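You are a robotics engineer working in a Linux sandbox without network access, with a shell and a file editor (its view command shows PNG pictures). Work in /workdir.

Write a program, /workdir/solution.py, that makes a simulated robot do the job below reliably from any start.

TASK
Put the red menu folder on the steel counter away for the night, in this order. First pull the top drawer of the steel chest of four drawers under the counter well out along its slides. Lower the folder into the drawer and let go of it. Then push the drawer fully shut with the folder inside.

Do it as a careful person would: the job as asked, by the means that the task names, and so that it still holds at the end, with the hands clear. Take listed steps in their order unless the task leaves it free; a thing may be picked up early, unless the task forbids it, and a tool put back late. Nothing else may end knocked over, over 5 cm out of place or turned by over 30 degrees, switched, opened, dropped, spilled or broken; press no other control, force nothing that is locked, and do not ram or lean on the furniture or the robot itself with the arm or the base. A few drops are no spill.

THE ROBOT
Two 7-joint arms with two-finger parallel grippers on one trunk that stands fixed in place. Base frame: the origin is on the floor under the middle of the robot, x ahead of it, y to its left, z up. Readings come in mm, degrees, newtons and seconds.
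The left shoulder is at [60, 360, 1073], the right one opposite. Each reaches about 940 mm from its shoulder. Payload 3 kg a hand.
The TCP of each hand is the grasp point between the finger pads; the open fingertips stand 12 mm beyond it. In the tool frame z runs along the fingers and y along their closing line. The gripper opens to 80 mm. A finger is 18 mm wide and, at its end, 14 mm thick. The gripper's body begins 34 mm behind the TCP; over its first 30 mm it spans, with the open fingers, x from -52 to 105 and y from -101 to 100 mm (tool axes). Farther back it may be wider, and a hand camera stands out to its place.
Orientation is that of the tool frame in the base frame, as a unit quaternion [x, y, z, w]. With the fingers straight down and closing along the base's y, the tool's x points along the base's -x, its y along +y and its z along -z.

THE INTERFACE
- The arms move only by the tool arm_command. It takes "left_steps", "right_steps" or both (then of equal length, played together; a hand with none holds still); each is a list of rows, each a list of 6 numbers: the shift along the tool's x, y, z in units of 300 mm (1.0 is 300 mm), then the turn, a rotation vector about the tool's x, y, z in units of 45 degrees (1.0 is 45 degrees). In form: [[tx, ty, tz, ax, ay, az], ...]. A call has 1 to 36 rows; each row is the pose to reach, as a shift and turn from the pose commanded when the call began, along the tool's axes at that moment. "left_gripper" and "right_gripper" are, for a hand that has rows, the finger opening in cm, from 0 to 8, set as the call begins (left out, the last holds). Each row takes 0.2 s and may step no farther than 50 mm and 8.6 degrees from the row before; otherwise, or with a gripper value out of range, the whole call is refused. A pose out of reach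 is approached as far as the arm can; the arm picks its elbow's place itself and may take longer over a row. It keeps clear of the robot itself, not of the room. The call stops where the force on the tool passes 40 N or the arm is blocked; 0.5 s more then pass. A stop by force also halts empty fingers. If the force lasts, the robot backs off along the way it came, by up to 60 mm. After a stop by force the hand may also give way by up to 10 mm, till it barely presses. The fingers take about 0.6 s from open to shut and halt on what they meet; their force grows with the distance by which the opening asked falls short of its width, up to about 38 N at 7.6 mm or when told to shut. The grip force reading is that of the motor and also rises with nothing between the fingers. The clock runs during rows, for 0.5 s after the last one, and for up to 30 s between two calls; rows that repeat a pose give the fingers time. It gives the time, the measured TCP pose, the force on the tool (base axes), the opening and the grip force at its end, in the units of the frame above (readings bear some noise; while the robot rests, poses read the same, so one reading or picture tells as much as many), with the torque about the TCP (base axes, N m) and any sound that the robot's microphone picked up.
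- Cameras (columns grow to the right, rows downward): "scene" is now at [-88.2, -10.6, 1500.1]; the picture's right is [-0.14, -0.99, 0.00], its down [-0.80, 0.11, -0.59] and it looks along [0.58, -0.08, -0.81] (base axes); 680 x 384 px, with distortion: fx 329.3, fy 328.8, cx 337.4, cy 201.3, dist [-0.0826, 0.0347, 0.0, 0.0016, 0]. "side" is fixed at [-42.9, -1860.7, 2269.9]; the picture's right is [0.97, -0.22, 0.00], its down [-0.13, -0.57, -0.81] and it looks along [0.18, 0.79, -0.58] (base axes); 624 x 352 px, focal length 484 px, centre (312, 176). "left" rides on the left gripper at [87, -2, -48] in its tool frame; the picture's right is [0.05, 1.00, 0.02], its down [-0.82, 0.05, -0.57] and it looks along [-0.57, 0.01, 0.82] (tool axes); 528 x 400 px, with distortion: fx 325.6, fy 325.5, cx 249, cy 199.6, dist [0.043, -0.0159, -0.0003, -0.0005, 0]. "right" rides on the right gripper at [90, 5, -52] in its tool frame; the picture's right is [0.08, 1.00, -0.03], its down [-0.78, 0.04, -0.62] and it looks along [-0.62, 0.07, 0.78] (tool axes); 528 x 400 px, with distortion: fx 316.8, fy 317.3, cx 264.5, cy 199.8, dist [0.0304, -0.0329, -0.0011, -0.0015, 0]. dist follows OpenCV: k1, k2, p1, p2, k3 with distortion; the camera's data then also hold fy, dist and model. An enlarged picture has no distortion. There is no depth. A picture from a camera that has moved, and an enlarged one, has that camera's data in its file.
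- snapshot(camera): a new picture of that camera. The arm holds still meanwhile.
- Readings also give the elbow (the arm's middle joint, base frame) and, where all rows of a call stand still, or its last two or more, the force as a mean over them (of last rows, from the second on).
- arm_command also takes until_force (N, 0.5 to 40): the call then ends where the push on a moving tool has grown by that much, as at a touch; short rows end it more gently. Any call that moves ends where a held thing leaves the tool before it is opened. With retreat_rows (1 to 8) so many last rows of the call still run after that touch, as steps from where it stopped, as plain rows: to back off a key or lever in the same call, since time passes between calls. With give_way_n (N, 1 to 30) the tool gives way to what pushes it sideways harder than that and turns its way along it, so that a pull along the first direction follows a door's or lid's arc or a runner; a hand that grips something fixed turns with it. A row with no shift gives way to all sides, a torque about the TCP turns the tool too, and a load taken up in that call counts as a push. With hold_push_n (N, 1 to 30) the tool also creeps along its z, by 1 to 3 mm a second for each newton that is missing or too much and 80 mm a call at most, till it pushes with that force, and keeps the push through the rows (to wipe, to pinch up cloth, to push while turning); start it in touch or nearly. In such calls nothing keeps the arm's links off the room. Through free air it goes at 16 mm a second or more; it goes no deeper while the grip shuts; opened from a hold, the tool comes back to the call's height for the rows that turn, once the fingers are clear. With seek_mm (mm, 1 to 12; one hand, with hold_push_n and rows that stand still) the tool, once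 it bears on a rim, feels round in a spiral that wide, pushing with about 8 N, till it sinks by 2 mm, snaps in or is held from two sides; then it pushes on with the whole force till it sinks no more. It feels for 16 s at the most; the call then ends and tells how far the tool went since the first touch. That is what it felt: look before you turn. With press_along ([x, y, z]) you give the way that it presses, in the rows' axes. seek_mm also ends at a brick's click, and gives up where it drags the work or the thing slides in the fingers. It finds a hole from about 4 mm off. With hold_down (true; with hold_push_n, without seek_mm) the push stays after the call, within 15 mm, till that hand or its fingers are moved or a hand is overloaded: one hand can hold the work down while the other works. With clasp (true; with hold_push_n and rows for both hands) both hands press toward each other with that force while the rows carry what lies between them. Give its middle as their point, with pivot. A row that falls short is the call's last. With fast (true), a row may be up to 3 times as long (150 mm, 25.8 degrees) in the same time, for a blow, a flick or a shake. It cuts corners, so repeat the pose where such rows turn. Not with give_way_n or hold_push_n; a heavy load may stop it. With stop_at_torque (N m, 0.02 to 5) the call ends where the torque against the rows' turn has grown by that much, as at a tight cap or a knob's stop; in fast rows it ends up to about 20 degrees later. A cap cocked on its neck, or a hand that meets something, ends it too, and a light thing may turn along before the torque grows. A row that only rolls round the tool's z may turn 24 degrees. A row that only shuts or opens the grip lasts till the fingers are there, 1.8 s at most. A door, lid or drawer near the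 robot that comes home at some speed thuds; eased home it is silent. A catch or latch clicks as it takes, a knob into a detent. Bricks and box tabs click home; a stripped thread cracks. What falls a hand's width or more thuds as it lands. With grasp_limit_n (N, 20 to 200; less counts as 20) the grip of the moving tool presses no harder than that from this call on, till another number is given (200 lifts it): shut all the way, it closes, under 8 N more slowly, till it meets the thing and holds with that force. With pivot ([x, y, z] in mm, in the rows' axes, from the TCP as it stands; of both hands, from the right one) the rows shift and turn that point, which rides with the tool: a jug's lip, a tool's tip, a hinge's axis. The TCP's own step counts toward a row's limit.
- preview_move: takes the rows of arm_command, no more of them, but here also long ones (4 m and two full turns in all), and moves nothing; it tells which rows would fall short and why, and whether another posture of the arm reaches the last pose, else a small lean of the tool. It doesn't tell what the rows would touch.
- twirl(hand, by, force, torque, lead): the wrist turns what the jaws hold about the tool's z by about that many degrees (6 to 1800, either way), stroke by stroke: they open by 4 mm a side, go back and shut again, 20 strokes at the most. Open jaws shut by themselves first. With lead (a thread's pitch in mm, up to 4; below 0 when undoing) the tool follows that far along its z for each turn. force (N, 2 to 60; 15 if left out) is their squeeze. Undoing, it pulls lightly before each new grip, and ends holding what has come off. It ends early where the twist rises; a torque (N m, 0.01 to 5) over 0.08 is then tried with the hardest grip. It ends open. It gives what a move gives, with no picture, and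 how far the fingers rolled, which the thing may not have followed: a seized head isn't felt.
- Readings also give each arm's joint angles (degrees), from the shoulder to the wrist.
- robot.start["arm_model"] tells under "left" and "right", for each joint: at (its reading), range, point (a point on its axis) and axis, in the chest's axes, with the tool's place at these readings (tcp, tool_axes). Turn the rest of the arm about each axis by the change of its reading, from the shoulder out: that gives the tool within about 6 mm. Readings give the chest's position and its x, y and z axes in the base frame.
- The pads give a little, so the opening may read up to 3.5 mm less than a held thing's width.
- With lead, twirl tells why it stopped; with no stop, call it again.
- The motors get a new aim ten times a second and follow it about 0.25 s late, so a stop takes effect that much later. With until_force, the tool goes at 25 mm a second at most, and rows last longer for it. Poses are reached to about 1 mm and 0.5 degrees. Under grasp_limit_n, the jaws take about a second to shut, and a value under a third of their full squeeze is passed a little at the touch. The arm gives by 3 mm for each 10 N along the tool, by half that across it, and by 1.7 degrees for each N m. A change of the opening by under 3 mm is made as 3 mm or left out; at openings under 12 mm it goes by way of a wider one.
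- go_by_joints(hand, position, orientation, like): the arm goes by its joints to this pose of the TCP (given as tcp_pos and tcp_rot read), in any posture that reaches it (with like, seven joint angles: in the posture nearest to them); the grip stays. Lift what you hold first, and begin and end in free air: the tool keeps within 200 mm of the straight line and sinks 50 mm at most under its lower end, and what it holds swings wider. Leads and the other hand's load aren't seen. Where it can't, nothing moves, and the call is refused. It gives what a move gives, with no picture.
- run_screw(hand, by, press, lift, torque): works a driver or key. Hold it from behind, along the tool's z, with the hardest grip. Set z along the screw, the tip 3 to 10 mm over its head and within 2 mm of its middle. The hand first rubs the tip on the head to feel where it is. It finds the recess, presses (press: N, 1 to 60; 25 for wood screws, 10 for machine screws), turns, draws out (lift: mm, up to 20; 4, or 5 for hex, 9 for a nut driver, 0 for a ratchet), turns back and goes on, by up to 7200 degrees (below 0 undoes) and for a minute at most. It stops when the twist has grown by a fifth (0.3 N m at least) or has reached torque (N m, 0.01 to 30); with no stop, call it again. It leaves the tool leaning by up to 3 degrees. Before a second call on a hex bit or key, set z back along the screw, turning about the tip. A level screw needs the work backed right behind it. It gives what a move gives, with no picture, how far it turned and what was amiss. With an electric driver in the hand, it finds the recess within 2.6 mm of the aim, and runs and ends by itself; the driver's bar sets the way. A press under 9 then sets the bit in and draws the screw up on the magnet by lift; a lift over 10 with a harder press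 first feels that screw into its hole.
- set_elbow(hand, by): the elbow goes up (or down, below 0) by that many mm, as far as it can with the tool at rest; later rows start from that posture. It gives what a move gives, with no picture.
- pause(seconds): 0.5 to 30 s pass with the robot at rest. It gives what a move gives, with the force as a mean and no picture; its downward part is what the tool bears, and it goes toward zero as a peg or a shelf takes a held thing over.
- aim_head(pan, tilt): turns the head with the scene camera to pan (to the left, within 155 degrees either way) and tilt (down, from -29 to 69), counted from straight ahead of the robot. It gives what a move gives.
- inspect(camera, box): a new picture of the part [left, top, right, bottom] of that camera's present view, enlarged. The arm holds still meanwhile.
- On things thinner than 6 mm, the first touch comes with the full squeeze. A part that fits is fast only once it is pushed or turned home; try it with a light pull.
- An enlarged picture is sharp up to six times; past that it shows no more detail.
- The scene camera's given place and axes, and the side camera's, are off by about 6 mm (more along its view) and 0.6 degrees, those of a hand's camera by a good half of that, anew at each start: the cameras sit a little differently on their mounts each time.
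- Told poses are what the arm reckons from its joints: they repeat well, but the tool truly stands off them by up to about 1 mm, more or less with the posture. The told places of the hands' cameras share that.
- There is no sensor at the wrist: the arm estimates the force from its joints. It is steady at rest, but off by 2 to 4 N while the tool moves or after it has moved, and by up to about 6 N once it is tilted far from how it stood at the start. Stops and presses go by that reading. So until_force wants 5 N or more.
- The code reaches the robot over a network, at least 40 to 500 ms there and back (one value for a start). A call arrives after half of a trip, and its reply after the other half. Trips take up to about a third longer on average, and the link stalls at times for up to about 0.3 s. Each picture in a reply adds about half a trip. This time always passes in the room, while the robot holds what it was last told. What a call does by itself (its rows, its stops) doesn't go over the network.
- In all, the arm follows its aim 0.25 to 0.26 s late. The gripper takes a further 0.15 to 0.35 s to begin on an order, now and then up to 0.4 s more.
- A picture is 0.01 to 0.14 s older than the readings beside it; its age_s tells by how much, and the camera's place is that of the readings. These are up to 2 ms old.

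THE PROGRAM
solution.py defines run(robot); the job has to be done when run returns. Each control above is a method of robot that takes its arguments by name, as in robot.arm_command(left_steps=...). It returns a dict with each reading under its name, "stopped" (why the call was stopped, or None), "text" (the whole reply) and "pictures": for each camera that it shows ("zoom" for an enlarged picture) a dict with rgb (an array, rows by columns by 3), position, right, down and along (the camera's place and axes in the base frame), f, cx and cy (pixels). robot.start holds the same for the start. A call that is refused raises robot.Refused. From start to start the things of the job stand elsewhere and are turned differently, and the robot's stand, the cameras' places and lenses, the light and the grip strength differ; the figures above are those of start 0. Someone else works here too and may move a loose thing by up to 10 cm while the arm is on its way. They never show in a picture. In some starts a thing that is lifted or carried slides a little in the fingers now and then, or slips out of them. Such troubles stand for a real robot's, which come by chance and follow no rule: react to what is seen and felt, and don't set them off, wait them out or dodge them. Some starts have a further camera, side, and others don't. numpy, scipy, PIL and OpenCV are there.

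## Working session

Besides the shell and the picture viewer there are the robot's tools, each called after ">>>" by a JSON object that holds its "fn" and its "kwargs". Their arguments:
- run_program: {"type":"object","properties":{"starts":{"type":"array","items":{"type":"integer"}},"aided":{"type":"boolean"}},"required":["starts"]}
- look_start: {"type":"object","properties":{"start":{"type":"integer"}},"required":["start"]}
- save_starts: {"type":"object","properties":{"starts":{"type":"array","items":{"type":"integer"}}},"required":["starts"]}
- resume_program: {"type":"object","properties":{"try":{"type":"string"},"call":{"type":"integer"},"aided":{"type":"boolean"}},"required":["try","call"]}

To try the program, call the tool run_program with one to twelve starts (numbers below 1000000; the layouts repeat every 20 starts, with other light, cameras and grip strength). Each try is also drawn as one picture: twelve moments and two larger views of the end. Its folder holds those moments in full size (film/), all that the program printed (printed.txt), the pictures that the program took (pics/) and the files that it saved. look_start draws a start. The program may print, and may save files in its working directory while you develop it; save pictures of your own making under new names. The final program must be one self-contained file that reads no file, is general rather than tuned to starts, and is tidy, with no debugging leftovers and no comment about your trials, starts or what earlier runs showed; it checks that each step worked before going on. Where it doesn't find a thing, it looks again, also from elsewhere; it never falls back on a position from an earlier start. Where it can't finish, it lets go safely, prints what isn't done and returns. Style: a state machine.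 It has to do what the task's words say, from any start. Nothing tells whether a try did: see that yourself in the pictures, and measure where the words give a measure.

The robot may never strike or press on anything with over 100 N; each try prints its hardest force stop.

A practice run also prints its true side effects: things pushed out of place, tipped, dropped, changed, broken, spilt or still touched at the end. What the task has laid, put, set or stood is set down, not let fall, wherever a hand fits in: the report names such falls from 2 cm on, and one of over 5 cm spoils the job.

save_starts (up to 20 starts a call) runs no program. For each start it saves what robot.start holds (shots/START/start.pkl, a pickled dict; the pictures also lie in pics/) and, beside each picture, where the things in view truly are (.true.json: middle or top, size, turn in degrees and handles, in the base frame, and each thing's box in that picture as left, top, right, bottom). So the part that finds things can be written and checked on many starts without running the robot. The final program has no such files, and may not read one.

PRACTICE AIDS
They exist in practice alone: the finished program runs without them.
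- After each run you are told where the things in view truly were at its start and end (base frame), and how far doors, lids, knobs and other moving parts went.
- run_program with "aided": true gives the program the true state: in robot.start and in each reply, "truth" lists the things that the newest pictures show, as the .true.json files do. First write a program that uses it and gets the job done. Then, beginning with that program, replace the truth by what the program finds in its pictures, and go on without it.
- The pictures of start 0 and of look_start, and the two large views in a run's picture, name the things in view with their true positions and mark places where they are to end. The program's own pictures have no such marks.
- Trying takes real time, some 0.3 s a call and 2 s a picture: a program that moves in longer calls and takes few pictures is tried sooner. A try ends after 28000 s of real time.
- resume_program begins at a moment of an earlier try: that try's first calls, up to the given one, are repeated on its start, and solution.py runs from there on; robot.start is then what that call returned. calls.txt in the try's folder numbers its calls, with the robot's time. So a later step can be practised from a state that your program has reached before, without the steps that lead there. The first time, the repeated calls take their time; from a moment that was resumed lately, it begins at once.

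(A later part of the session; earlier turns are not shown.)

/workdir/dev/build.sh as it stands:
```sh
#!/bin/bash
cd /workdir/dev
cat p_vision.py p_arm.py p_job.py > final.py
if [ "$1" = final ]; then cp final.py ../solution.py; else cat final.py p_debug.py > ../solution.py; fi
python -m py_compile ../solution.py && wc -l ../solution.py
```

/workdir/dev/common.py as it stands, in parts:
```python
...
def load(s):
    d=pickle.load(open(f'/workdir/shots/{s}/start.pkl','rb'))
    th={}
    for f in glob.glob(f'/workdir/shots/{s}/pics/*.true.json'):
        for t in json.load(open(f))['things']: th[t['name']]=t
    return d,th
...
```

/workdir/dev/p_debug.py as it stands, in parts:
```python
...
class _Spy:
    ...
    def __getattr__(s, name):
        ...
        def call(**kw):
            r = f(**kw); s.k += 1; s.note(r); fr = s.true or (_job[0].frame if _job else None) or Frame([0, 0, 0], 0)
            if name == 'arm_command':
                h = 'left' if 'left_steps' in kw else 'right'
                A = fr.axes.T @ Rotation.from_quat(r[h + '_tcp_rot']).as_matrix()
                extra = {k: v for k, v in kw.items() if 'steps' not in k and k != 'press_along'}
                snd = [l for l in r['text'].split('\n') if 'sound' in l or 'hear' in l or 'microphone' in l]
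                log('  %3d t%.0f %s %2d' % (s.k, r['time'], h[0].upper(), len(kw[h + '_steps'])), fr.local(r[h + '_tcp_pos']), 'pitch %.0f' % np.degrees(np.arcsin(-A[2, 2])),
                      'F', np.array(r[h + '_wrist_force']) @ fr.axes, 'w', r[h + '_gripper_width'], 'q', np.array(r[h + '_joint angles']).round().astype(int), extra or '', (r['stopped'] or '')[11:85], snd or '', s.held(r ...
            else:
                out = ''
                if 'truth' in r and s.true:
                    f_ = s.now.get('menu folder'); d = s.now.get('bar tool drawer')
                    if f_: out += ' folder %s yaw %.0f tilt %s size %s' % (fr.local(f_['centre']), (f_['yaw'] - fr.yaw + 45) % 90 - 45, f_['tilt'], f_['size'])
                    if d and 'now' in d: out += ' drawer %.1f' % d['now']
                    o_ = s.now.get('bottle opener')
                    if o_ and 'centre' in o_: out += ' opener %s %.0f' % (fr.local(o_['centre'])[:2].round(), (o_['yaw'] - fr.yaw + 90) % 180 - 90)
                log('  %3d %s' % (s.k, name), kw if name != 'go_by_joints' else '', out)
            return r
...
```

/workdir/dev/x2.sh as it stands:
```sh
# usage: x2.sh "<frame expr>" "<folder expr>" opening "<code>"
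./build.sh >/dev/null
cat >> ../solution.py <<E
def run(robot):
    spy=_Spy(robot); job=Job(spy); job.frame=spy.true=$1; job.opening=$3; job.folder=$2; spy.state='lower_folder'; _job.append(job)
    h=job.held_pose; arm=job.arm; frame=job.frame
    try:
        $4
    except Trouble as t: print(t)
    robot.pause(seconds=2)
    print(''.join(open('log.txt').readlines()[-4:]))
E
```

>>> {"fn": "run_program", "kwargs": {"starts": [1,2,4,23,29,6], "aided": true}}

```text
start 1: the program ran to its end; ended at 191 s after 77 calls; force stops 0; side effects: none; picture: runs/024_start1/film.png
truly, at the start (base frame, mm): bar tool drawer middle [961.0, 168.0, 713.0], slid to 0.0 (shut 0.0, open 484.0); menu folder middle [870.0, 60.0, 879.0], turned 4.0 degrees; polisher's switch middle [775.0, 284.0, 911.0], turned to -0.0 degrees (shut 0.0, open 50.0); polishing brush middle [900.0, 294.0, 1043.0], turned to 0.0 degrees (shut 0.0, open 360.0); highball glass middle [863.0, -174.0, 941.0], turned -129.0 degrees
truly, at the end (base frame, mm): bar tool drawer middle [961.0, 168.0, 713.0], slid to 0.0 (shut 0.0, open 484.0); menu folder middle [1135.0, 77.0, 676.0], turned 5.0 degrees
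truly, parts that move: bar tool drawer slides from 0 (shut) to 484 (open) mm: 0 at the start, 0 to 402.7 on the way, 0 at the end; polisher's switch turns from 0 (shut) to 50 (open) degrees: -0 at the start, -0 to -0 on the way, -0 at the end; polishing brush turns from 0 (shut) to 360 (open) degrees: 0 at the start, 0 to 0 on the way, 0 at the end; glasswasher power switch turns from 0 (shut) to 50 (open) degrees: 50 at the start, 50 to 50 on the way, 50 at the end; glasswasher programme dial turns from 0 (shut) to 90 (open) degrees: -0 at the start, -0 to -0 on the way, -0 at the end; coaster drawer slides from 0 (shut) to 484 (open) mm: 0 at the start, 0 to 0 on the way, 0 at the end; cloth drawer slides from 0 (shut) to 484 (open) mm: 0 at the start, 0 to 0 on the way, 0 at the end; lid of the olive well turns from 0 (shut) to 95 (open) degrees: -0 at the start, -0 to -0 on the way, -0 at the end

start 2: the program ran to its end; ended at 106 s after 50 calls; force stops 0; side effects: menu folder tipped; picture: runs/024_start2/film.png
truly, at the start (base frame, mm): bar tool drawer middle [886.0, -46.0, 708.0], slid to 0.0 (shut 0.0, open 484.0); menu folder middle [859.0, -192.0, 874.0], turned -18.0 degrees; polisher's switch middle [707.0, 80.0, 906.0], turned to -0.0 degrees (shut 0.0, open 50.0); polishing brush middle [832.0, 83.0, 1037.0], turned to 0.0 degrees (shut 0.0, open 360.0); beer glass middle [746.0, -599.0, 939.0], turned 152.0 degrees; glasswasher power switch middle [708.0, -428.0, 771.0], turned to 50.0 degrees (shut 0.0, open 50.0); highball glass middle [842.0, -451.0, 936.0], turned -147.0 degrees; glasswasher programme dial middle [715.0, -528.0, 764.0], turned to -0.0 degrees (shut 0.0, open 90.0)
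truly, at the end (base frame, mm): bar tool drawer middle [488.0, -55.0, 708.0], slid to 398.3 (shut 0.0, open 484.0); menu folder middle [536.0, -169.0, 805.0], turned 3.0 degrees; bar tool drawer top [602.0, -52.0, 661.0], turned -89.0 degrees; polisher's switch middle [707.0, 80.0, 906.0], turned to -0.0 degrees (shut 0.0, open 50.0); polishing brush middle [832.0, 83.0, 1037.0], turned to 0.0 degrees (shut 0.0, open 360.0); highball glass middle [842.0, -451.0, 936.0], turned -147.0 degrees
truly, parts that move: bar tool drawer slides from 0 (shut) to 484 (open) mm: 0 at the start, 0 to 399.1 on the way, 398.3 at the end; polisher's switch turns from 0 (shut) to 50 (open) degrees: -0 at the start, -0 to -0 on the way, -0 at the end; polishing brush turns from 0 (shut) to 360 (open) degrees: 0 at the start, 0 to 0 on the way, 0 at the end; glasswasher power switch turns from 0 (shut) to 50 (open) degrees: 50 at the start, 50 to 50 on the way, 50 at the end; glasswasher programme dial turns from 0 (shut) to 90 (open) degrees: -0 at the start, -0 to -0 on the way, -0 at the end; coaster drawer slides from 0 (shut) to 484 (open) mm: 0 at the start, 0 to 0 on the way, 0 at the end; cloth drawer slides from 0 (shut) to 484 (open) mm: 0 at the start, 0 to 0 on the way, 0 at the end; lid of the olive well turns from 0 (shut) to 95 (open) degrees: -0 at the start, -0 to -0 on the way, -0 at the end
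Setback in lay_folder: the right hand was stopped: stopped in row 4 (right hand): the held thing left the tool; the commanded pose is now the measured one

start 4: the program ran to its end; ended at 194 s after 77 calls; force stops 0; side effects: none; picture: runs/024_start4/film.png
truly, at the start (base frame, mm): bar tool drawer middle [803.0, 2.0, 694.0], slid to 77.2 (shut 0.0, open 484.0); menu folder middle [791.0, -109.0, 861.0], turned 3.0 degrees; polisher's switch middle [696.0, 126.0, 893.0], turned to -0.0 degrees (shut 0.0, open 50.0); polishing brush middle [821.0, 133.0, 1024.0], turned to 0.0 degrees (shut 0.0, open 360.0); highball glass middle [777.0, -321.0, 923.0], turned -105.0 degrees; beer glass middle [743.0, -493.0, 926.0], turned 84.0 degrees; glasswasher power switch middle [715.0, -382.0, 758.0], turned to 50.0 degrees (shut 0.0, open 50.0); glasswasher programme dial middle [726.0, -481.0, 750.0], turned to -0.0 degrees (shut 0.0, open 90.0); tumbler middle [867.0, -466.0, 903.0], turned -174.0 degrees
truly, at the end (base frame, mm): bar tool drawer middle [880.0, 7.0, 694.0], slid to 0.0 (shut 0.0, open 484.0); menu folder middle [1057.0, -95.0, 658.0], turned 3.0 degrees
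truly, parts that move: bar tool drawer slides from 0 (shut) to 484 (open) mm: 77.2 at the start, -0 to 395.8 on the way, 0 at the end; polisher's switch turns from 0 (shut) to 50 (open) degrees: -0 at the start, -0 to -0 on the way, -0 at the end; polishing brush turns from 0 (shut) to 360 (open) degrees: 0 at the start, 0 to 0 on the way, 0 at the end; glasswasher power switch turns from 0 (shut) to 50 (open) degrees: 50 at the start, 50 to 50 on the way, 50 at the end; glasswasher programme dial turns from 0 (shut) to 90 (open) degrees: -0 at the start, -0 to -0 on the way, -0 at the end; coaster drawer slides from 0 (shut) to 484 (open) mm: 0 at the start, 0 to 0 on the way, 0 at the end; lid of the olive well turns from 0 (shut) to 95 (open) degrees: -0 at the start, -0 to -0 on the way, -0 at the end; lid of the cherry well turns from 0 (shut) to 95 (open) degrees: -0 at the start, -0 to -0 on the way, -0 at the end

start 23: the program ran to its end; ended at 101 s after 45 calls; force stops 0; side effects: menu folder was dropped, not set down; menu folder was let fall 9 cm into its place; picture: runs/024_start23/film.png
truly, at the start (base frame, mm): bar tool drawer middle [854.0, 28.0, 704.0], slid to 31.9 (shut 0.0, open 484.0); menu folder middle [921.0, -130.0, 870.0], turned 109.0 degrees; polishing brush middle [820.0, 155.0, 1034.0], turned to 0.0 degrees (shut 0.0, open 360.0); polisher's switch middle [695.0, 141.0, 903.0], turned to -0.0 degrees (shut 0.0, open 50.0); highball glass middle [769.0, -337.0, 932.0], turned -65.0 degrees
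truly, at the end (base frame, mm): bar tool drawer middle [489.0, -14.0, 704.0], slid to 399.0 (shut 0.0, open 484.0); menu folder middle [503.0, -117.0, 668.0], turned 94.0 degrees; bar tool drawer top [602.0, -1.0, 657.0], turned -84.0 degrees; polisher's switch middle [695.0, 141.0, 903.0], turned to -0.0 degrees (shut 0.0, open 50.0); highball glass middle [769.0, -337.0, 932.0], turned -65.0 degrees; polishing brush middle [820.0, 155.0, 1034.0], turned to 0.0 degrees (shut 0.0, open 360.0); bottle opener middle [484.0, 199.0, 659.0], turned -84.0 degrees; glasswasher programme dial middle [759.0, -464.0, 760.0], turned to -0.0 degrees (shut 0.0, open 90.0)
truly, parts that move: bar tool drawer slides from 0 (shut) to 484 (open) mm: 31.9 at the start, 31.9 to 399 on the way, 399 at the end; polishing brush turns from 0 (shut) to 360 (open) degrees: 0 at the start, 0 to 0 on the way, 0 at the end; polisher's switch turns from 0 (shut) to 50 (open) degrees: -0 at the start, -0 to -0 on the way, -0 at the end; glasswasher power switch turns from 0 (shut) to 50 (open) degrees: 50 at the start, 50 to 50 on the way, 50 at the end; glasswasher programme dial turns from 0 (shut) to 90 (open) degrees: -0 at the start, -0 to -0 on the way, -0 at the end; coaster drawer slides from 0 (shut) to 484 (open) mm: 0 at the start, 0 to 0 on the way, 0 at the end; lid of the olive well turns from 0 (shut) to 95 (open) degrees: -0 at the start, -0 to -0 on the way, -0 at the end; lid of the cherry well turns from 0 (shut) to 95 (open) degrees: -0 at the start, -0 to -0 on the way, -0 at the end
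Setback in lower_folder: the right hand was stopped: stopped in row 22 (right hand): the held thing left the tool; the commanded pose is now the measured one

start 29: the program ran to its end; ended at 64 s after 33 calls; force stops 1, the hardest at 40 N; side effects: none; picture: runs/024_start29/film.png
truly, at the start (base frame, mm): bar tool drawer middle [758.0, -123.0, 702.0], slid to 61.3 (shut 0.0, open 484.0); menu folder middle [701.0, -254.0, 869.0], turned 152.0 degrees; highball glass middle [469.0, -293.0, 931.0], turned -130.0 degrees; tumbler middle [547.0, -430.0, 911.0], turned 95.0 degrees; beer glass middle [374.0, -427.0, 933.0], turned 65.0 degrees; polishing brush middle [854.0, -35.0, 1032.0], turned to 0.0 degrees (shut 0.0, open 360.0); glasswasher power switch middle [408.0, -313.0, 765.0], turned to 50.0 degrees (shut 0.0, open 50.0); polisher's switch middle [763.0, 51.0, 901.0], turned to -0.0 degrees (shut 0.0, open 50.0); lid of the cherry well middle [823.0, -498.0, 921.0], turned to -0.0 degrees (shut 0.0, open 95.0); lid of the olive well middle [891.0, -425.0, 921.0], turned to -0.0 degrees (shut 0.0, open 95.0); vinegar bottle middle [909.0, -415.0, 1209.0], turned 27.0 degrees; lid of the onion well middle [754.0, -571.0, 921.0], turned to -0.0 degrees (shut 0.0, open 95.0); glasswasher programme dial middle [344.0, -390.0, 758.0], turned to -0.0 degrees (shut 0.0, open 90.0); garnish caddy middle [725.0, -612.0, 887.0], turned -133.0 degrees
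truly, at the end (base frame, mm): bar tool drawer middle [542.0, 79.0, 702.0], slid to 356.8 (shut 0.0, open 484.0); menu folder middle [701.0, -254.0, 869.0], turned 152.0 degrees; bar tool drawer top [625.0, 1.0, 655.0], turned -133.0 degrees; highball glass middle [469.0, -293.0, 931.0], turned -130.0 degrees; tumbler middle [547.0, -430.0, 911.0], turned 95.0 degrees; lid of the olive well middle [891.0, -425.0, 921.0], turned to -0.0 degrees (shut 0.0, open 95.0); lid of the cherry well middle [823.0, -498.0, 921.0], turned to -0.0 degrees (shut 0.0, open 95.0); glasswasher power switch middle [408.0, -313.0, 765.0], turned to 50.0 degrees (shut 0.0, open 50.0); polisher's switch middle [763.0, 51.0, 901.0], turned to -0.0 degrees (shut 0.0, open 50.0); polishing brush middle [854.0, -35.0, 1032.0], turned to 0.0 degrees (shut 0.0, open 360.0); lid of the onion well middle [754.0, -571.0, 921.0], turned to -0.0 degrees (shut 0.0, open 95.0); beer glass middle [374.0, -427.0, 933.0], turned 65.0 degrees; garnish caddy middle [725.0, -612.0, 887.0], turned -133.0 degrees; glasswasher programme dial middle [344.0, -390.0, 758.0], turned to -0.0 degrees (shut 0.0, open 90.0); lid of the caper berry well middle [686.0, -644.0, 921.0], turned to -0.0 degrees (shut 0.0, open 95.0); coaster drawer middle [803.0, -165.0, 523.0], slid to 0.0 (shut 0.0, open 484.0)
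truly, parts that move: bar tool drawer slides from 0 (shut) to 484 (open) mm: 61.3 at the start, 61.3 to 357.3 on the way, 356.8 at the end; polishing brush turns from 0 (shut) to 360 (open) degrees: 0 at the start, 0 to 0 on the way, 0 at the end; glasswasher power switch turns from 0 (shut) to 50 (open) degrees: 50 at the start, 50 to 50 on the way, 50 at the end; polisher's switch turns from 0 (shut) to 50 (open) degrees: -0 at the start, -0 to -0 on the way, -0 at the end; lid of the cherry well turns from 0 (shut) to 95 (open) degrees: -0 at the start, -0 to -0 on the way, -0 at the end; lid of the olive well turns from 0 (shut) to 95 (open) degrees: -0 at the start, -0 to -0 on the way, -0 at the end; lid of the onion well turns from 0 (shut) to 95 (open) degrees: -0 at the start, -0 to -0 on the way, -0 at the end; glasswasher programme dial turns from 0 (shut) to 90 (open) degrees: -0 at the start, -0 to -0 on the way, -0 at the end
Setback in slide_folder: the right hand was stopped: stopped in row 1 (right hand): the force on the tool passed its limit at 40 N (the readings are from after the stop); the commanded pose is now the measured one

start 6: the program ran to its end; ended at 187 s after 77 calls; force stops 0; side effects: none; picture: runs/024_start6/film.png
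truly, at the start (base frame, mm): bar tool drawer middle [856.0, -131.0, 714.0], slid to 29.8 (shut 0.0, open 484.0); menu folder middle [848.0, -262.0, 880.0], turned 177.0 degrees; polisher's switch middle [720.0, 11.0, 913.0], turned to -0.0 degrees (shut 0.0, open 50.0); polishing brush middle [845.0, 0.0, 1044.0], turned to 0.0 degrees (shut 0.0, open 360.0); highball glass middle [769.0, -511.0, 942.0], turned -172.0 degrees; beer glass middle [798.0, -612.0, 945.0], turned 129.0 degrees; glasswasher power switch middle [668.0, -495.0, 777.0], turned to 50.0 degrees (shut 0.0, open 50.0)
truly, at the end (base frame, mm): bar tool drawer middle [886.0, -133.0, 714.0], slid to -0.0 (shut 0.0, open 484.0); menu folder middle [1045.0, -255.0, 678.0], turned 175.0 degrees
truly, parts that move: bar tool drawer slides from 0 (shut) to 484 (open) mm: 29.8 at the start, 0 to 399.5 on the way, -0 at the end; polisher's switch turns from 0 (shut) to 50 (open) degrees: -0 at the start, -0 to -0 on the way, -0 at the end; polishing brush turns from 0 (shut) to 360 (open) degrees: 0 at the start, 0 to 0 on the way, 0 at the end; glasswasher power switch turns from 0 (shut) to 50 (open) degrees: 50 at the start, 50 to 50 on the way, 50 at the end; glasswasher programme dial turns from 0 (shut) to 90 (open) degrees: -0 at the start, -0 to -0 on the way, -0 at the end; coaster drawer slides from 0 (shut) to 484 (open) mm: 0 at the start, 0 to 0 on the way, 0 at the end; lid of the olive well turns from 0 (shut) to 95 (open) degrees: -0 at the start, -0 to -0 on the way, -0 at the end; lid of the cherry well turns from 0 (shut) to 95 (open) degrees: -0 at the start, -0 to -0 on the way, -0 at the end
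```

```bash
cd /workdir && for s in 1 2 4 23 29 6; do echo == $s; grep '=>' runs/024_start$s/log.txt | cut -c1-150; done; tail -n 8 runs/024_start2/log.txt | cut -c1-290; tail -n 4 runs/024_start23/log.txt | cut -c1-290;  tail -n 7 runs/024_start29/log.txt | cut -c1-290; sed -n '/STATE lay_folder/,+5p' runs/024_start{1,4,6}/log.txt | cut -c1-220
```

```text
== 1
  => frame err [-0.8  2.2 -8.6] yaw err -0.27 opening None
  => from above: own frame [  -1.     1.  -132.6] true frame [  -1.8    3.2 -141.2]
  => frame err [-2.8 -4.2 -3.2] yaw err 0.17 opening 0.17951097600201193
  => frame err [-2.8 -4.2  0.2] yaw err 0.17 opening 400.22063732733744
  => folder [ 135.  -106.2] yaw -0.1 size 286.0 202.4
  => folder [  77.7 -109.4] yaw -0.1 size 274.2 202.3
  => folder [  77.7 -109.4] yaw -0.1 size 276.0 202.3
  => from above: own frame [  -2.     1.  -132.6] true frame [  -4.8   -3.2 -132.4]
== 2
  => frame err [ 4.3 11.9 -3.6] yaw err 0.31 opening None
  => from above: own frame [  -3.    -9.  -132.6] true frame [   1.3    2.9 -136.2]
  => frame err [ 0.  -4.1  2.5] yaw err 0.12 opening 0.0
  => frame err [ 0.  -4.1 -0.3] yaw err 0.12 opening 399.9160621731479
  => folder [ 197.2 -143.9] yaw -19.9 size 285.2 202.1
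  => folder [  85.9 -144.3] yaw -0.3 size 285.4 202.4
  => folder [  85.9 -144.3] yaw -0.3 size 288.5 202.4
== 4
  => frame err [1.3 5.2 9.4] yaw err -0.79 opening None
  => from above: own frame [ -74.   -13.  -132.6] true frame [ -72.9   -6.8 -123.2]
  => frame err [ 4.3 -3.9  1.6] yaw err -0.02 opening 75.72277529085703
  => frame err [ 4.3 -3.9 -3.4] yaw err -0.02 opening 400.15633887896763
  => folder [ 136.3 -106.8] yaw 0.1 size 286.0 207.1
  => folder [  89.3 -112.6] yaw -0.3 size 286.0 207.2
  => folder [  89.3 -112.6] yaw -0.3 size 290.4 207.2
  => from above: own frame [   3.     3.  -132.6] true frame [   7.3   -0.9 -136. ]
== 23
  => frame err [-3.4 -1.5  0.4] yaw err -0.58 opening None
  => from above: own frame [ -27.     5.  -132.6] true frame [ -30.3    3.7 -132.2]
  => frame err [ 2.6  0.  -1.4] yaw err 0.12 opening 31.55802570183587
  => frame err [ 2.6  0.  -0.5] yaw err 0.12 opening 400.8071307137873
  => folder [ 245.9 -166.3] yaw 13.1 size 197.7 278.4
  => folder [  51.3 -146. ] yaw 1.7 size 197.8 277.9
== 29
  => frame err [-15.    6.    2.4] yaw err 0.72 opening None
  => from above: own frame [ -41.   -14.  -132.6] true frame [ -55.8   -8.5 -130.2]
  => frame err [ 8.  -5.7 -0.9] yaw err 0.07 opening 63.26584970846784
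  => frame err [ 8.  -5.7 -1. ] yaw err 0.07 opening 365.27322102994333
  => folder [ 216.9 -133.1] yaw 15.5 size 274.6 202.0
== 6
  => frame err [ 6.9 -9.4 -9.6] yaw err 0.21 opening None
  => from above: own frame [ -32.    18.  -132.6] true frame [ -25.2    8.5 -142.2]
  => frame err [ 0.9 -1.   1.3] yaw err -0.23 opening 28.35297015091848
  => frame err [ 0.9 -1.  -0.2] yaw err -0.23 opening 400.5940845898491
  => folder [ 200.  -128.7] yaw 1.8 size 280.4 194.9
  => folder [  82.4 -127.8] yaw 0.2 size 280.1 194.6
  => folder [  82.4 -127.8] yaw 0.2 size 282.2 194.6
  => from above: own frame [   0.     7.  -132.6] true frame [   1.     6.  -132.8]
STATE regrip_folder
   46 t100 R  3 [-128.8 -110.6   53.9] pitch 90 F [-0.6  2.2  0.7] w 27.4 q [ 46   8 -24 134   6  39 -73] {'right_gripper': 2.7}   | in tool [ -1.   1. 113.] tilt 90 foot -203 D398.3
   47 t101 R 30 [-129.2 -110.3   52.2] pitch 90 F [0.  0.6 1.9] w 27.4 q [ 46   9 -24 134   6  39 -73] {'until_force': 6.0} row 4 (right hand): the force on the tool changed by as much as was asked;  | in tool [ -0.   2. 111.] tilt 90 foot -203 D398.3
   48 t103 R  5 [-129.2 -110.3   84.7] pitch 90 F [ 0.2  0.2 -0.3] w 27.4 q [ 46   5 -24 133   3  43 -71]    | in tool [ -0.   1. 143.] tilt 90 foot -203 D398.3
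   49 t104 R  3 [-129.3 -110.3   84.6] pitch 90 F [ 0.2  0.3 -0.1] w 20.4 q [ 46   5 -24 133   3  43 -71] {'right_gripper': 0.0}   | in tool [ -0.   0. 142.] tilt 90 foot -203 D398.3
  => folder [  85.9 -144.3] yaw -0.3 size 288.5 202.4
STATE lay_folder
   50 t106 R 11 [-126.1 -109.1  100.8] pitch 79 F [-0.6 -0.1 -0.3] w 0.0 q [ 46   0 -24 139  -8  31 -63]  row 4 (right hand): the held thing left the tool; the commanded pose is no  | in tool [  6.  32. 156.] tilt 90 foot -203 D398.3
   43 t95 R  3 [ -19.1 -147.6   10.9] pitch -0 F [-0.7  0.8  4.4] w 21.1 q [  41   33  -16  129 -159   70   92] {'right_gripper': 0.0}   | in tool [-2.  1. 67.] tilt 0 foot 0 D398.0
STATE lower_folder
   44 t96 R  4 [ -19.5 -148.1   35. ] pitch 0 F [-1.2 -1.5 -1.3] w 21.1 q [  42   30  -17  131 -160   67   91]    | in tool [-1.  0. 67.] tilt 0 foot 22 D398.0
   45 t101 R 25 [-132.  -104.6   53.6] pitch 76 F [-0.2  0.3  1. ] w 0.0 q [ 40   9 -12 138  -8  21 -62]  row 22 (right hand): the held thing left the tool; the commanded pose is n ['heard: thud'] | in tool [ -2.  95. 225.] tilt 2 foot -203 D399.0
  => folder [ 216.9 -133.1] yaw 15.5 size 274.6 202.0
STATE slide_folder
   29 t59 R  7 [ 184.1 -153.9  108.7] pitch 84 F [ 0.1  1.3 -1.8] w 79.8 q [-122  -25  130  114   19   47 -147]    
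   30 snapshot {'camera': 'right'}  folder [ 212.1 -134.7   11.4] yaw 15 tilt 0 size [279.0, 206.0, 22.0] drawer 356.8
   31 t60 R  2 [ 184.2 -155.6   43.8] pitch 84 F [ 1.8  1.6 -0.3] w 79.8 q [-127  -31  136  115   25   40 -150]    
   32 t63 R 14 [ 184.2 -154.9   35.4] pitch 84 F [0.3 1.7 0.2] w 79.8 q [-127  -32  137  115   26   40 -150] {'until_force': 6.0} row 10 (right hand): the force on the tool changed by as much as was asked  
   33 t64 R  3 [ 184.2 -155.    35.4] pitch 84 F [ 1.1  2.4 -0.9] w 79.8 q [-127  -32  137  115   26   40 -150] {'hold_push_n': 10.0} row 1 (right hand): the force on the tool passed its limit at 40 N (the re  
STATE lay_folder
   50 t119 R 11 [-124.3 -109.8   43.3] pitch 54 F [-0.6 -2.  -2.7] w 20.8 q [ 23  28  12 111 -72  22   2]    | in tool [ -5.  -0. 137.] tilt 53 foot -186 D402.7
   51 t124 R  9 [-122.2 -109.6  -66.7] pitch 27 F [-1.4 -2.3 -1.7] w 20.8 q [  35   42    4  108 -129   42   61] {'until_force': 15.0}   | in tool [ -6.  -0. 137.] tilt 27 foot -200 D402.7
   52 t127 R  3 [-121.4 -109.9  -66.7] pitch 27 F [-2.2 -2.2 -0.5] w 79.9 q [  35   42    4  108 -129   42   61] {'right_gripper': 8.0}   | in tool [ -5.  16. 136.] tilt 21 foot -203 D402.7
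   53 t132 R 22 [-124.3 -109.1 -159.7] pitch 60 F [-0.2 -2.1 -0.4] w 79.5 q [ 24  55   9  96 -87  18  15]    | in tool [ -5. -82.  86.] tilt 0 foot -203 D402.7
   54 t135 R 11 [-154.4 -109.  -159.6] pitch 60 F [-0.2 -0.8 -1. ] w 79.5 q [ 27  52   8 100 -91  19  22]    | in tool [  -5. -107.  101.] tilt 0 foot -203 D402.7
STATE lay_folder
   50 t119 R 11 [-117.7 -108.7   51.1] pitch 53 F [ 0.1  1.3 -4.2] w 20.5 q [  63   16  -43  133 -105    2   35]    | in tool [  2.   0. 141.] tilt 53 foot -183 D395.8
   51 t125 R  8 [-114.8 -109.   -64.6] pitch 27 F [-1.2  2.6 -0.8] w 20.5 q [  58   33  -23  134 -144   44   91] {'until_force': 15.0}   | in tool [  2.  -1. 141.] tilt 27 foot -203 D395.8
   52 t127 R  3 [-114.2 -109.5  -66. ] pitch 27 F [-0.5  2.  -0.9] w 79.9 q [  57   33  -23  134 -145   43   91] {'right_gripper': 8.0}   | in tool [  3.  13. 140.] tilt 21 foot -203 D395.7
   53 t133 R 23 [-117.7 -108.5 -162.9] pitch 60 F [ 0.3  1.6 -0.6] w 79.9 q [  40   47  -15  111 -143    5   81]    | in tool [  3. -88.  85.] tilt 0 foot -203 D395.8
   54 t136 R 10 [-147.3 -108.7 -162.8] pitch 60 F [-0.1  1.6 -1. ] w 79.9 q [  40   44  -12  117 -144    9   82]    | in tool [   3. -113.  100.] tilt 0 foot -203 D395.8
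STATE lay_folder
   50 t116 R 11 [-121.5 -105.8   47.2] pitch 53 F [-0.5  0.4 -3. ] w 20.6 q [  39    4  -28  143 -104    9   28]    | in tool [  2.   1. 139.] tilt 53 foot -184 D399.3
   51 t121 R  8 [-118.9 -105.4  -65.7] pitch 27 F [-3.1 -0.1 -1.5] w 20.6 q [  43   24  -17  144 -146   49   89] {'until_force': 15.0}   | in tool [  2.   0. 139.] tilt 27 foot -202 D399.3
   52 t123 R  3 [-118.9 -105.5  -65.3] pitch 27 F [-3.   0.1 -1.5] w 80.1 q [  43   24  -17  144 -146   49   88] {'right_gripper': 8.0}   | in tool [  2.  16. 140.] tilt 21 foot -203 D399.3
   53 t128 R 22 [-122.2 -105.  -159.9] pitch 60 F [-0.3 -1.9  0.8] w 80.1 q [  29   39  -11  123 -147   10   82]    | in tool [  4. -86.  86.] tilt 0 foot -203 D399.3
   54 t131 R 10 [-151.6 -104.8 -159.5] pitch 60 F [ 0.4 -1.7 -1. ] w 80.1 q [  29   36  -10  128 -147   14   83]    | in tool [   4. -111.  101.] tilt 0 foot -203 D399.3
```

View /workdir/runs/024_start2/film.png

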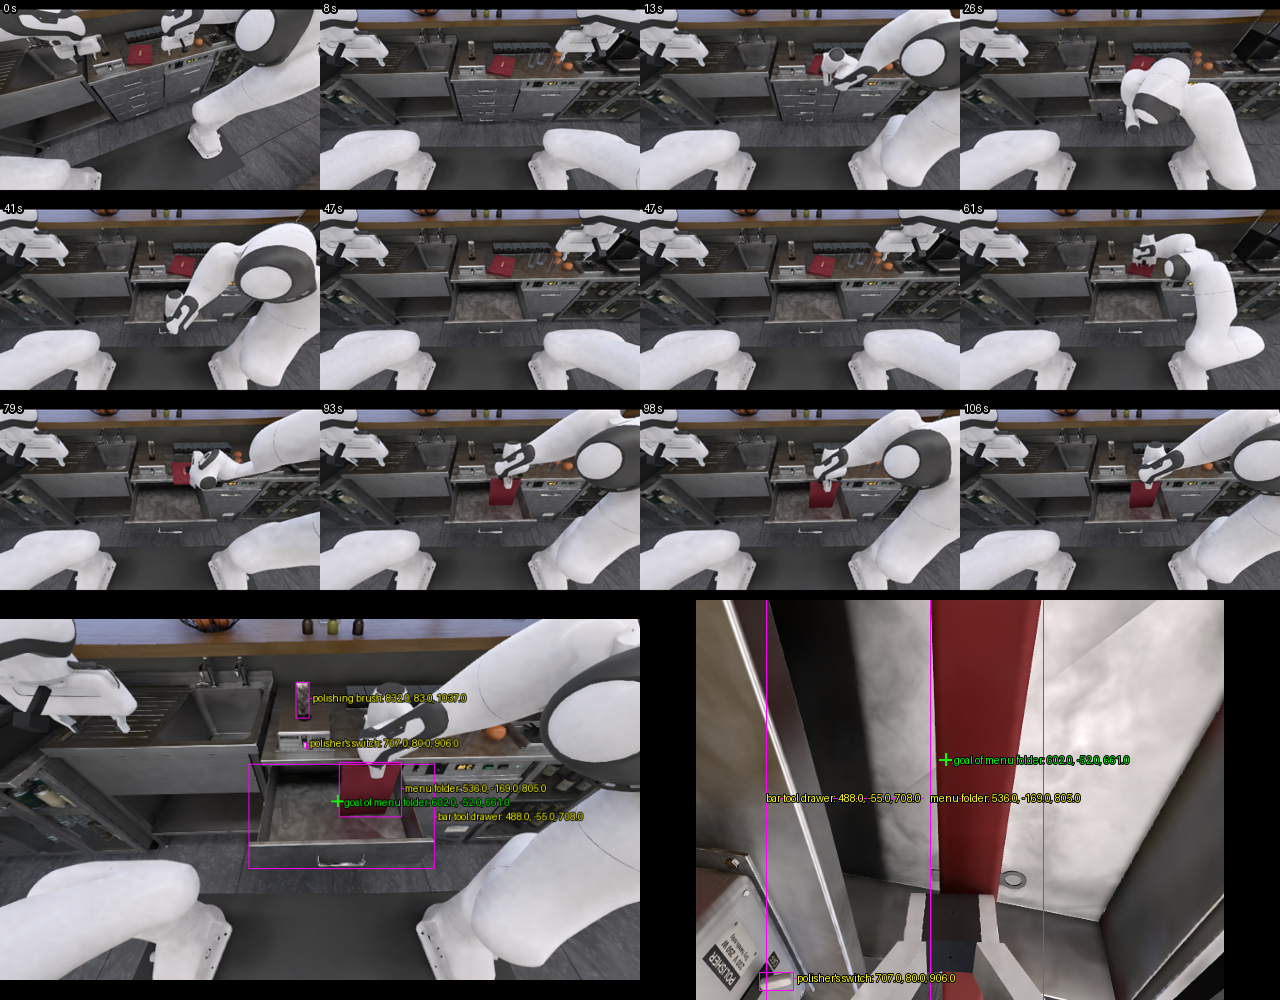

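```bash
cd /workdir/dev && ./x2.sh "Frame([637.8,-10.8,857.6],-43.03)" "Folder(79,-137.1,2.7,279,206)" 360 "arm.move(frame.pose(*job.folder.front(20),10.5,0,'right',2.7),step=8); arm.grip(0); arm.move(arm.shifted(25*UP),step=8)
        for name,way in (('counter',[h(200,-133,25,0,20,2.7),h(100,-133,25,15,20,2.7)]),('high',[h(-60,-120,140,35,20),h(-80,-40,50,60,20)]),('deep',[h(-80,-120,-110,45,20),h(-100,-40,-180,70,20)]),('rim',[h(-35,-89,20,45,20),h(-55,-40,-60,60,20)])):
            log(name)
            for k in range(8):
                job.arm.move(*(way*3),step=25-k*0.1,turn=4)"
```

```text
(no output)
```

>>> {"fn": "resume_program", "kwargs": {"try": "013_start9", "call": 40, "aided": true}}

```text
start 9: the program ran to its end; ended at 185 s after 17 calls; force stops 0; side effects: none; picture: runs/025_start9/film.png
truly, at the start (base frame, mm): bar tool drawer middle [758.0, -123.0, 702.0], slid to 61.3 (shut 0.0, open 484.0); menu folder middle [701.0, -254.0, 869.0], turned 152.0 degrees; highball glass middle [469.0, -293.0, 931.0], turned -130.0 degrees; beer glass middle [374.0, -427.0, 933.0], turned 65.0 degrees; tumbler middle [547.0, -430.0, 911.0], turned 95.0 degrees; polisher's switch middle [763.0, 51.0, 901.0], turned to -0.0 degrees (shut 0.0, open 50.0); glasswasher power switch middle [408.0, -313.0, 765.0], turned to 50.0 degrees (shut 0.0, open 50.0); polishing brush middle [854.0, -35.0, 1032.0], turned to 0.0 degrees (shut 0.0, open 360.0); glasswasher programme dial middle [344.0, -390.0, 758.0], turned to -0.0 degrees (shut 0.0, open 90.0); orange middle [271.0, -538.0, 893.0], turned 93.0 degrees
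truly, at the end (base frame, mm): bar tool drawer middle [539.0, 82.0, 702.0], slid to 361.9 (shut 0.0, open 484.0); menu folder middle [402.0, 31.0, 756.0], turned 165.0 degrees; bar tool drawer top [622.0, 5.0, 655.0], turned -133.0 degrees
truly, parts that move: bar tool drawer slides from 0 (shut) to 484 (open) mm: 61.3 at the start, 61.3 to 361.9 on the way, 361.9 at the end; polisher's switch turns from 0 (shut) to 50 (open) degrees: -0 at the start, -0 to -0 on the way, -0 at the end; glasswasher power switch turns from 0 (shut) to 50 (open) degrees: 50 at the start, 50 to 50 on the way, 50 at the end; polishing brush turns from 0 (shut) to 360 (open) degrees: 0 at the start, 0 to 0 on the way, 0 at the end; glasswasher programme dial turns from 0 (shut) to 90 (open) degrees: -0 at the start, -0 to -0 on the way, -0 at the end
the right hand was stopped: stopped in row 35 (right hand): the held thing left the tool; the commanded pose is now the measured one
   13 t164 R  9 [-201.5  -39.4  279.6] pitch 60 F [-0.7 -1.  -1.6] w 21.8 q [ 20  15  43  95 -39  84  23]    | in tool [ -1.   0. 121.] tilt 60 foot 47 D360.9
   14 t172 R 36 [-257.5 -108.9  294.2] pitch 39 F [-2.2 -1.1 -2.8] w 21.8 q [ 32  10  43 103 -50  99  34]    | in tool [ -0.   1. 120.] tilt 39 foot 121 D360.9
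   15 t174 R  6 [-199.5  -39.1  279.3] pitch 60 F [-0.4 -1.5 -3. ] w 21.8 q [ 20  15  42  95 -40  84  23]    | in tool [ -0.   1. 121.] tilt 60 foot 48 D360.9
   16 t182 R 36 [-265.9 -119.1  297.7] pitch 36 F [-1.6 -0.2 -0.8] w 0.0 q [ 33   9  43 104 -52 100  35]  row 35 (right hand): the held thing left the tool; the commanded pose is n ['heard: thud'] | in tool [ 77. 219. 201.] tilt 44 foot -106 D358.6
```

```bash
cd /workdir && cat runs/025_start9/log.txt | cut -c1-260
```

```text
    1 t94 R  6 [ -40.8 -143.    10.8] pitch 0 F [-3.3 -0.5  0. ] w 59.9 q [ 34  38  22 123 -94 102  69]    | in tool [  0.  -1. 120.] tilt 0 foot 0 D360.9
    2 t97 R  3 [ -41.1 -142.9   11.6] pitch 0 F [-3.1 -0.5  2.4] w 21.8 q [ 34  38  22 123 -94 102  69] {'right_gripper': 0.0}   | in tool [ -0.  -0. 121.] tilt 0 foot 0 D360.9
    3 t98 R  4 [ -40.8 -143.1   35.7] pitch 0 F [-2.9 -0.9 -1.8] w 21.8 q [ 33  35  22 124 -93 102  67]    | in tool [ -0.   0. 121.] tilt 0 foot 22 D360.9
counter
    4 t105 R 26 [-147.  -144.5  102.2] pitch 15 F [-2.1 -0.8 -3.3] w 21.8 q [ 33  22  33 125 -76  96  58]    | in tool [ -1.   1. 121.] tilt 15 foot 22 D360.9
    5 t112 R 30 [-147.6 -144.5  101.7] pitch 15 F [-1.2 -1.  -2.7] w 21.8 q [ 32  22  34 126 -76  96  58]    | in tool [ -0.   1. 120.] tilt 16 foot 20 D360.9
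    6 t119 R 30 [-147.  -144.5  102.6] pitch 15 F [-2.7 -0.2 -2.5] w 21.8 q [ 32  22  35 125 -76  96  58]    | in tool [ -0.   1. 120.] tilt 16 foot 21 D360.9
    7 t126 R 30 [-147.  -144.1  102. ] pitch 15 F [-1.1 -0.9 -2.8] w 21.8 q [ 32  22  34 125 -76  96  58]    | in tool [ -1.   2. 121.] tilt 15 foot 22 D360.9
    8 t132 R 30 [-147.1 -145.   102.2] pitch 15 F [-2.1  0.1 -3. ] w 21.8 q [ 31  22  36 126 -77  96  58]    | in tool [ -0.   2. 120.] tilt 15 foot 21 D360.9
    9 t139 R 30 [-147.1 -145.   102.6] pitch 15 F [-1.9 -1.6 -2.7] w 21.8 q [ 30  22  37 126 -77  96  58]    | in tool [ -0.   2. 121.] tilt 16 foot 21 D360.9
   10 t146 R 30 [-146.8 -144.4  101.3] pitch 15 F [-1.3 -0.1 -3.4] w 21.8 q [ 30  23  37 125 -77  97  58]    | in tool [  0.   1. 121.] tilt 16 foot 19 D360.9
   11 t153 R 30 [-147.8 -145.   103. ] pitch 15 F [-3.1 -0.5 -2.5] w 21.8 q [ 31  22  36 126 -77  97  58]    | in tool [ -0.   1. 121.] tilt 15 foot 23 D360.9
high
   12 t162 R 36 [-246.1  -96.2  292.6] pitch 42 F [-0.4  0.3 -3.4] w 21.8 q [ 29  10  43 102 -49  96  32]    | in tool [ -0.   1. 121.] tilt 43 foot 107 D360.9
   13 t164 R  9 [-201.5  -39.4  279.6] pitch 60 F [-0.7 -1.  -1.6] w 21.8 q [ 20  15  43  95 -39  84  23]    | in tool [ -1.   0. 121.] tilt 60 foot 47 D360.9
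   14 t172 R 36 [-257.5 -108.9  294.2] pitch 39 F [-2.2 -1.1 -2.8] w 21.8 q [ 32  10  43 103 -50  99  34]    | in tool [ -0.   1. 120.] tilt 39 foot 121 D360.9
   15 t174 R  6 [-199.5  -39.1  279.3] pitch 60 F [-0.4 -1.5 -3. ] w 21.8 q [ 20  15  42  95 -40  84  23]    | in tool [ -0.   1. 121.] tilt 60 foot 48 D360.9
   16 t182 R 36 [-265.9 -119.1  297.7] pitch 36 F [-1.6 -0.2 -0.8] w 0.0 q [ 33   9  43 104 -52 100  35]  row 35 (right hand): the held thing left the tool; the commanded pose is n ['heard: thud'] | in tool [ 77. 219. 201.] tilt 44 foot -106 D358.6
```

View /workdir/runs/025_start9/film.png

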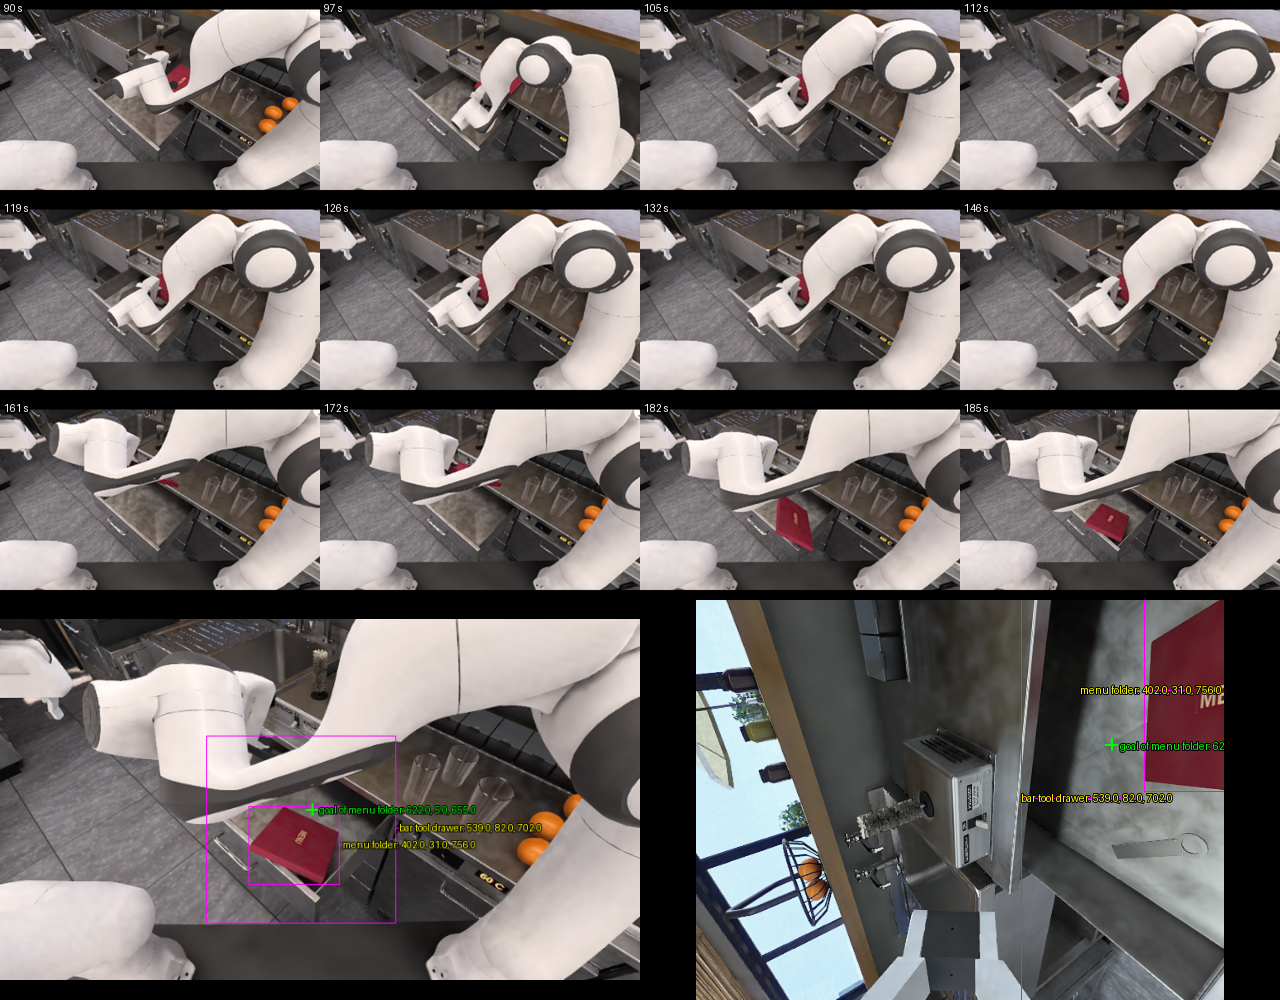

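```bash
cd /workdir && python - <<'E'
import pickle,json,glob
for s in (0,2,3,9,23):
    d=pickle.load(open(f'shots/{s}/start.pkl','rb'))
    if s==0: print(d.keys()); print(d['text'][:1500])
E
cat shots/9/pics/*scene.true.json | python -c "
import json,sys
t=json.load(sys.stdin)
t=t if isinstance(t,list) else t['things']
for x in t:
    if 'folder' in x['name'] or 'tool drawer' in x['name']: print(x)"
```

```text
dict_keys(['stopped', 'text', 'time', 'left_tcp_pos', 'left_tcp_rot', 'left_wrist_force', 'left_ft_torque', 'left_gripper_width', 'left_finger_force', 'left_joint angles', 'left_elbow', 'right_tcp_pos', 'right_tcp_rot', 'right_wrist_force', 'right_ft_torque', 'right_gripper_width', 'right_finger_force', 'right_joint angles', 'right_elbow', 'chest position', 'chest axes', 'head pan, tilt', 'pictures', 'arm_model'])
time: 0.0
left_tcp_pos: [464.7, 241.0, 1113.7]
left_tcp_rot: [0.001, 1.0, 0.0, 0.0]
left_wrist_force: [0.0, 0.0, 0.0]
left_ft_torque: [0.0, 0.0, 0.0]
left_gripper_width: 79.9
left_finger_force: 0.0
left_joint angles: [6.6, -24.1, 8.7, 136.9, 3.9, 67.0, 13.0]
left_elbow: [3.8, 354.0, 1395.1]
right_tcp_pos: [605.7, -200.6, 1086.4]
right_tcp_rot: [0.0, 1.0, 0.0, 0.0]
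right_wrist_force: [0.0, 0.0, 0.0]
right_ft_torque: [0.0, 0.0, 0.0]
right_gripper_width: 79.9
right_finger_force: 0.1
right_joint angles: [11.6, 2.9, 4.7, 112.6, -0.2, 64.5, 16.4]
right_elbow: [155.2, -333.9, 1384.1]
chest position: [-0.1, 0.1, 1073.0]
chest axes: [[1.0, -0.0002, 0.0], [0.0002, 1.0, 0.0], [0.0, 0.0, 1.0]]
head pan, tilt: [-7.9, 54.0]
{'name': 'bar tool drawer', 'centre': [758.0, -123.0, 702.0], 'handles': [[593.0, 31.0, 725.0]], 'moves': 'slides', 'axis': [-0.73, 0.68, 0.0], 'now': 61.3, 'shut_open': [0.0, 484.0], 'box': [293, 141, 445, 283]}
{'name': 'menu folder', 'centre': [701.0, -254.0, 869.0], 'size': [279.0, 206.0, 22.0], 'yaw': 152.0, 'tilt': 0, 'foot_top_z': [858.0, 880.0], 'box': [390, 127, 486, 205]}
```

```bash
cd /workdir/dev && ./x2.sh "Frame([637.8,-10.8,857.6],-43.03)" "Folder(79,-137.1,2.7,279,206)" 360 "arm.move(frame.pose(*job.folder.front(18),10.5,0,'right',2.7+6),step=8); arm.grip(0); arm.move(arm.shifted(25*UP),step=8)
        arm.move(h(100,-133,25,15,18,8))
        for name,way in (('rim',[h(-50,-89,20,40,18,6),h(-70,-40,-60,65,18,6)]),):
            log(name)
            for k in range(25):
                job.arm.move(*(way*2),step=25-k*0.1,turn=4)"
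```

```text
(no output)
```

>>> {"fn": "resume_program", "kwargs": {"try": "013_start9", "call": 40, "aided": true}}

```text
start 9: the program ran to its end; ended at 113 s after 7 calls; force stops 0; side effects: menu folder was dropped, not set down; menu folder was let fall 16 cm into its place; picture: runs/026_start9/film.png
truly, at the start (base frame, mm): bar tool drawer middle [758.0, -123.0, 702.0], slid to 61.3 (shut 0.0, open 484.0); menu folder middle [701.0, -254.0, 869.0], turned 152.0 degrees; highball glass middle [469.0, -293.0, 931.0], turned -130.0 degrees; beer glass middle [374.0, -427.0, 933.0], turned 65.0 degrees; tumbler middle [547.0, -430.0, 911.0], turned 95.0 degrees; polisher's switch middle [763.0, 51.0, 901.0], turned to -0.0 degrees (shut 0.0, open 50.0); glasswasher power switch middle [408.0, -313.0, 765.0], turned to 50.0 degrees (shut 0.0, open 50.0); polishing brush middle [854.0, -35.0, 1032.0], turned to 0.0 degrees (shut 0.0, open 360.0); glasswasher programme dial middle [344.0, -390.0, 758.0], turned to -0.0 degrees (shut 0.0, open 90.0); orange middle [271.0, -538.0, 893.0], turned 93.0 degrees
truly, at the end (base frame, mm): bar tool drawer middle [538.0, 83.0, 702.0], slid to 363.0 (shut 0.0, open 484.0); menu folder middle [559.0, 17.0, 666.0], turned 149.0 degrees; bar tool drawer top [621.0, 5.0, 655.0], turned -133.0 degrees; polisher's switch middle [763.0, 51.0, 901.0], turned to -0.0 degrees (shut 0.0, open 50.0); highball glass middle [469.0, -293.0, 931.0], turned -130.0 degrees; polishing brush middle [854.0, -35.0, 1032.0], turned to 0.0 degrees (shut 0.0, open 360.0)
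truly, parts that move: bar tool drawer slides from 0 (shut) to 484 (open) mm: 61.3 at the start, 61.3 to 363.5 on the way, 363 at the end; polisher's switch turns from 0 (shut) to 50 (open) degrees: -0 at the start, -0 to -0 on the way, -0 at the end; glasswasher power switch turns from 0 (shut) to 50 (open) degrees: 50 at the start, 50 to 50 on the way, 50 at the end; polishing brush turns from 0 (shut) to 360 (open) degrees: 0 at the start, 0 to 0 on the way, 0 at the end; glasswasher programme dial turns from 0 (shut) to 90 (open) degrees: -0 at the start, -0 to -0 on the way, -0 at the end
the right hand was stopped: stopped in row 10 (right hand): the held thing left the tool; the commanded pose is now the measured one
    4 t100 R  4 [-146.6 -167.2  102.6] pitch 15 F [-2.2 -0.3 -2.5] w 21.8 q [ 33  16  33 133 -78  90  59]    | in tool [ 12.   1. 122.] tilt 15 foot 21 D360.9
rim
    5 t106 R 28 [-169.7  -49.1  181.4] pitch 65 F [-1.  -0.4 -2.4] w 21.8 q [ 17  14  37 110 -37  65  19]    | in tool [ 12.   0. 122.] tilt 65 foot -70 D360.9
    6 t109 R 28 [-213.   -86.4  190.2] pitch 50 F [-1.8 -1.1 -0.1] w 0.0 q [ 25  10  38 115 -48  74  31]  row 10 (right hand): the held thing left the tool; the commanded pose is n ['heard: thud'] | in tool [-38. 131. 361.] tilt 5 foot -195 D363.5
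```

```bash
cd /workdir/dev && sed -i "s/'w', r\[h + '_gripper_width'\], /'w', r[h + '_gripper_width'], 'g', r[h + '_finger_force'], /" p_debug.py && ./x2.sh "Frame([637.8,-10.8,857.6],-43.03)" "Folder(79,-137.1,2.7,279,206)" 360 "arm.move(frame.pose(*job.folder.front(28),10.5,0,'right',2.7),step=8); arm.grip(0,grasp_limit_n=22); arm.grip(0); arm.move(arm.shifted(25*UP),step=8)
        arm.move(h(100,-133,25,15,28,2))
        for name,way in (('rim',[h(-50,-89,20,40,28),h(-70,-40,-60,65,28)]),):
            log(name)
            for k in range(25):
                job.arm.move(*(way*2),step=25-k*0.1,turn=4)"
```

```text
(no output)
```

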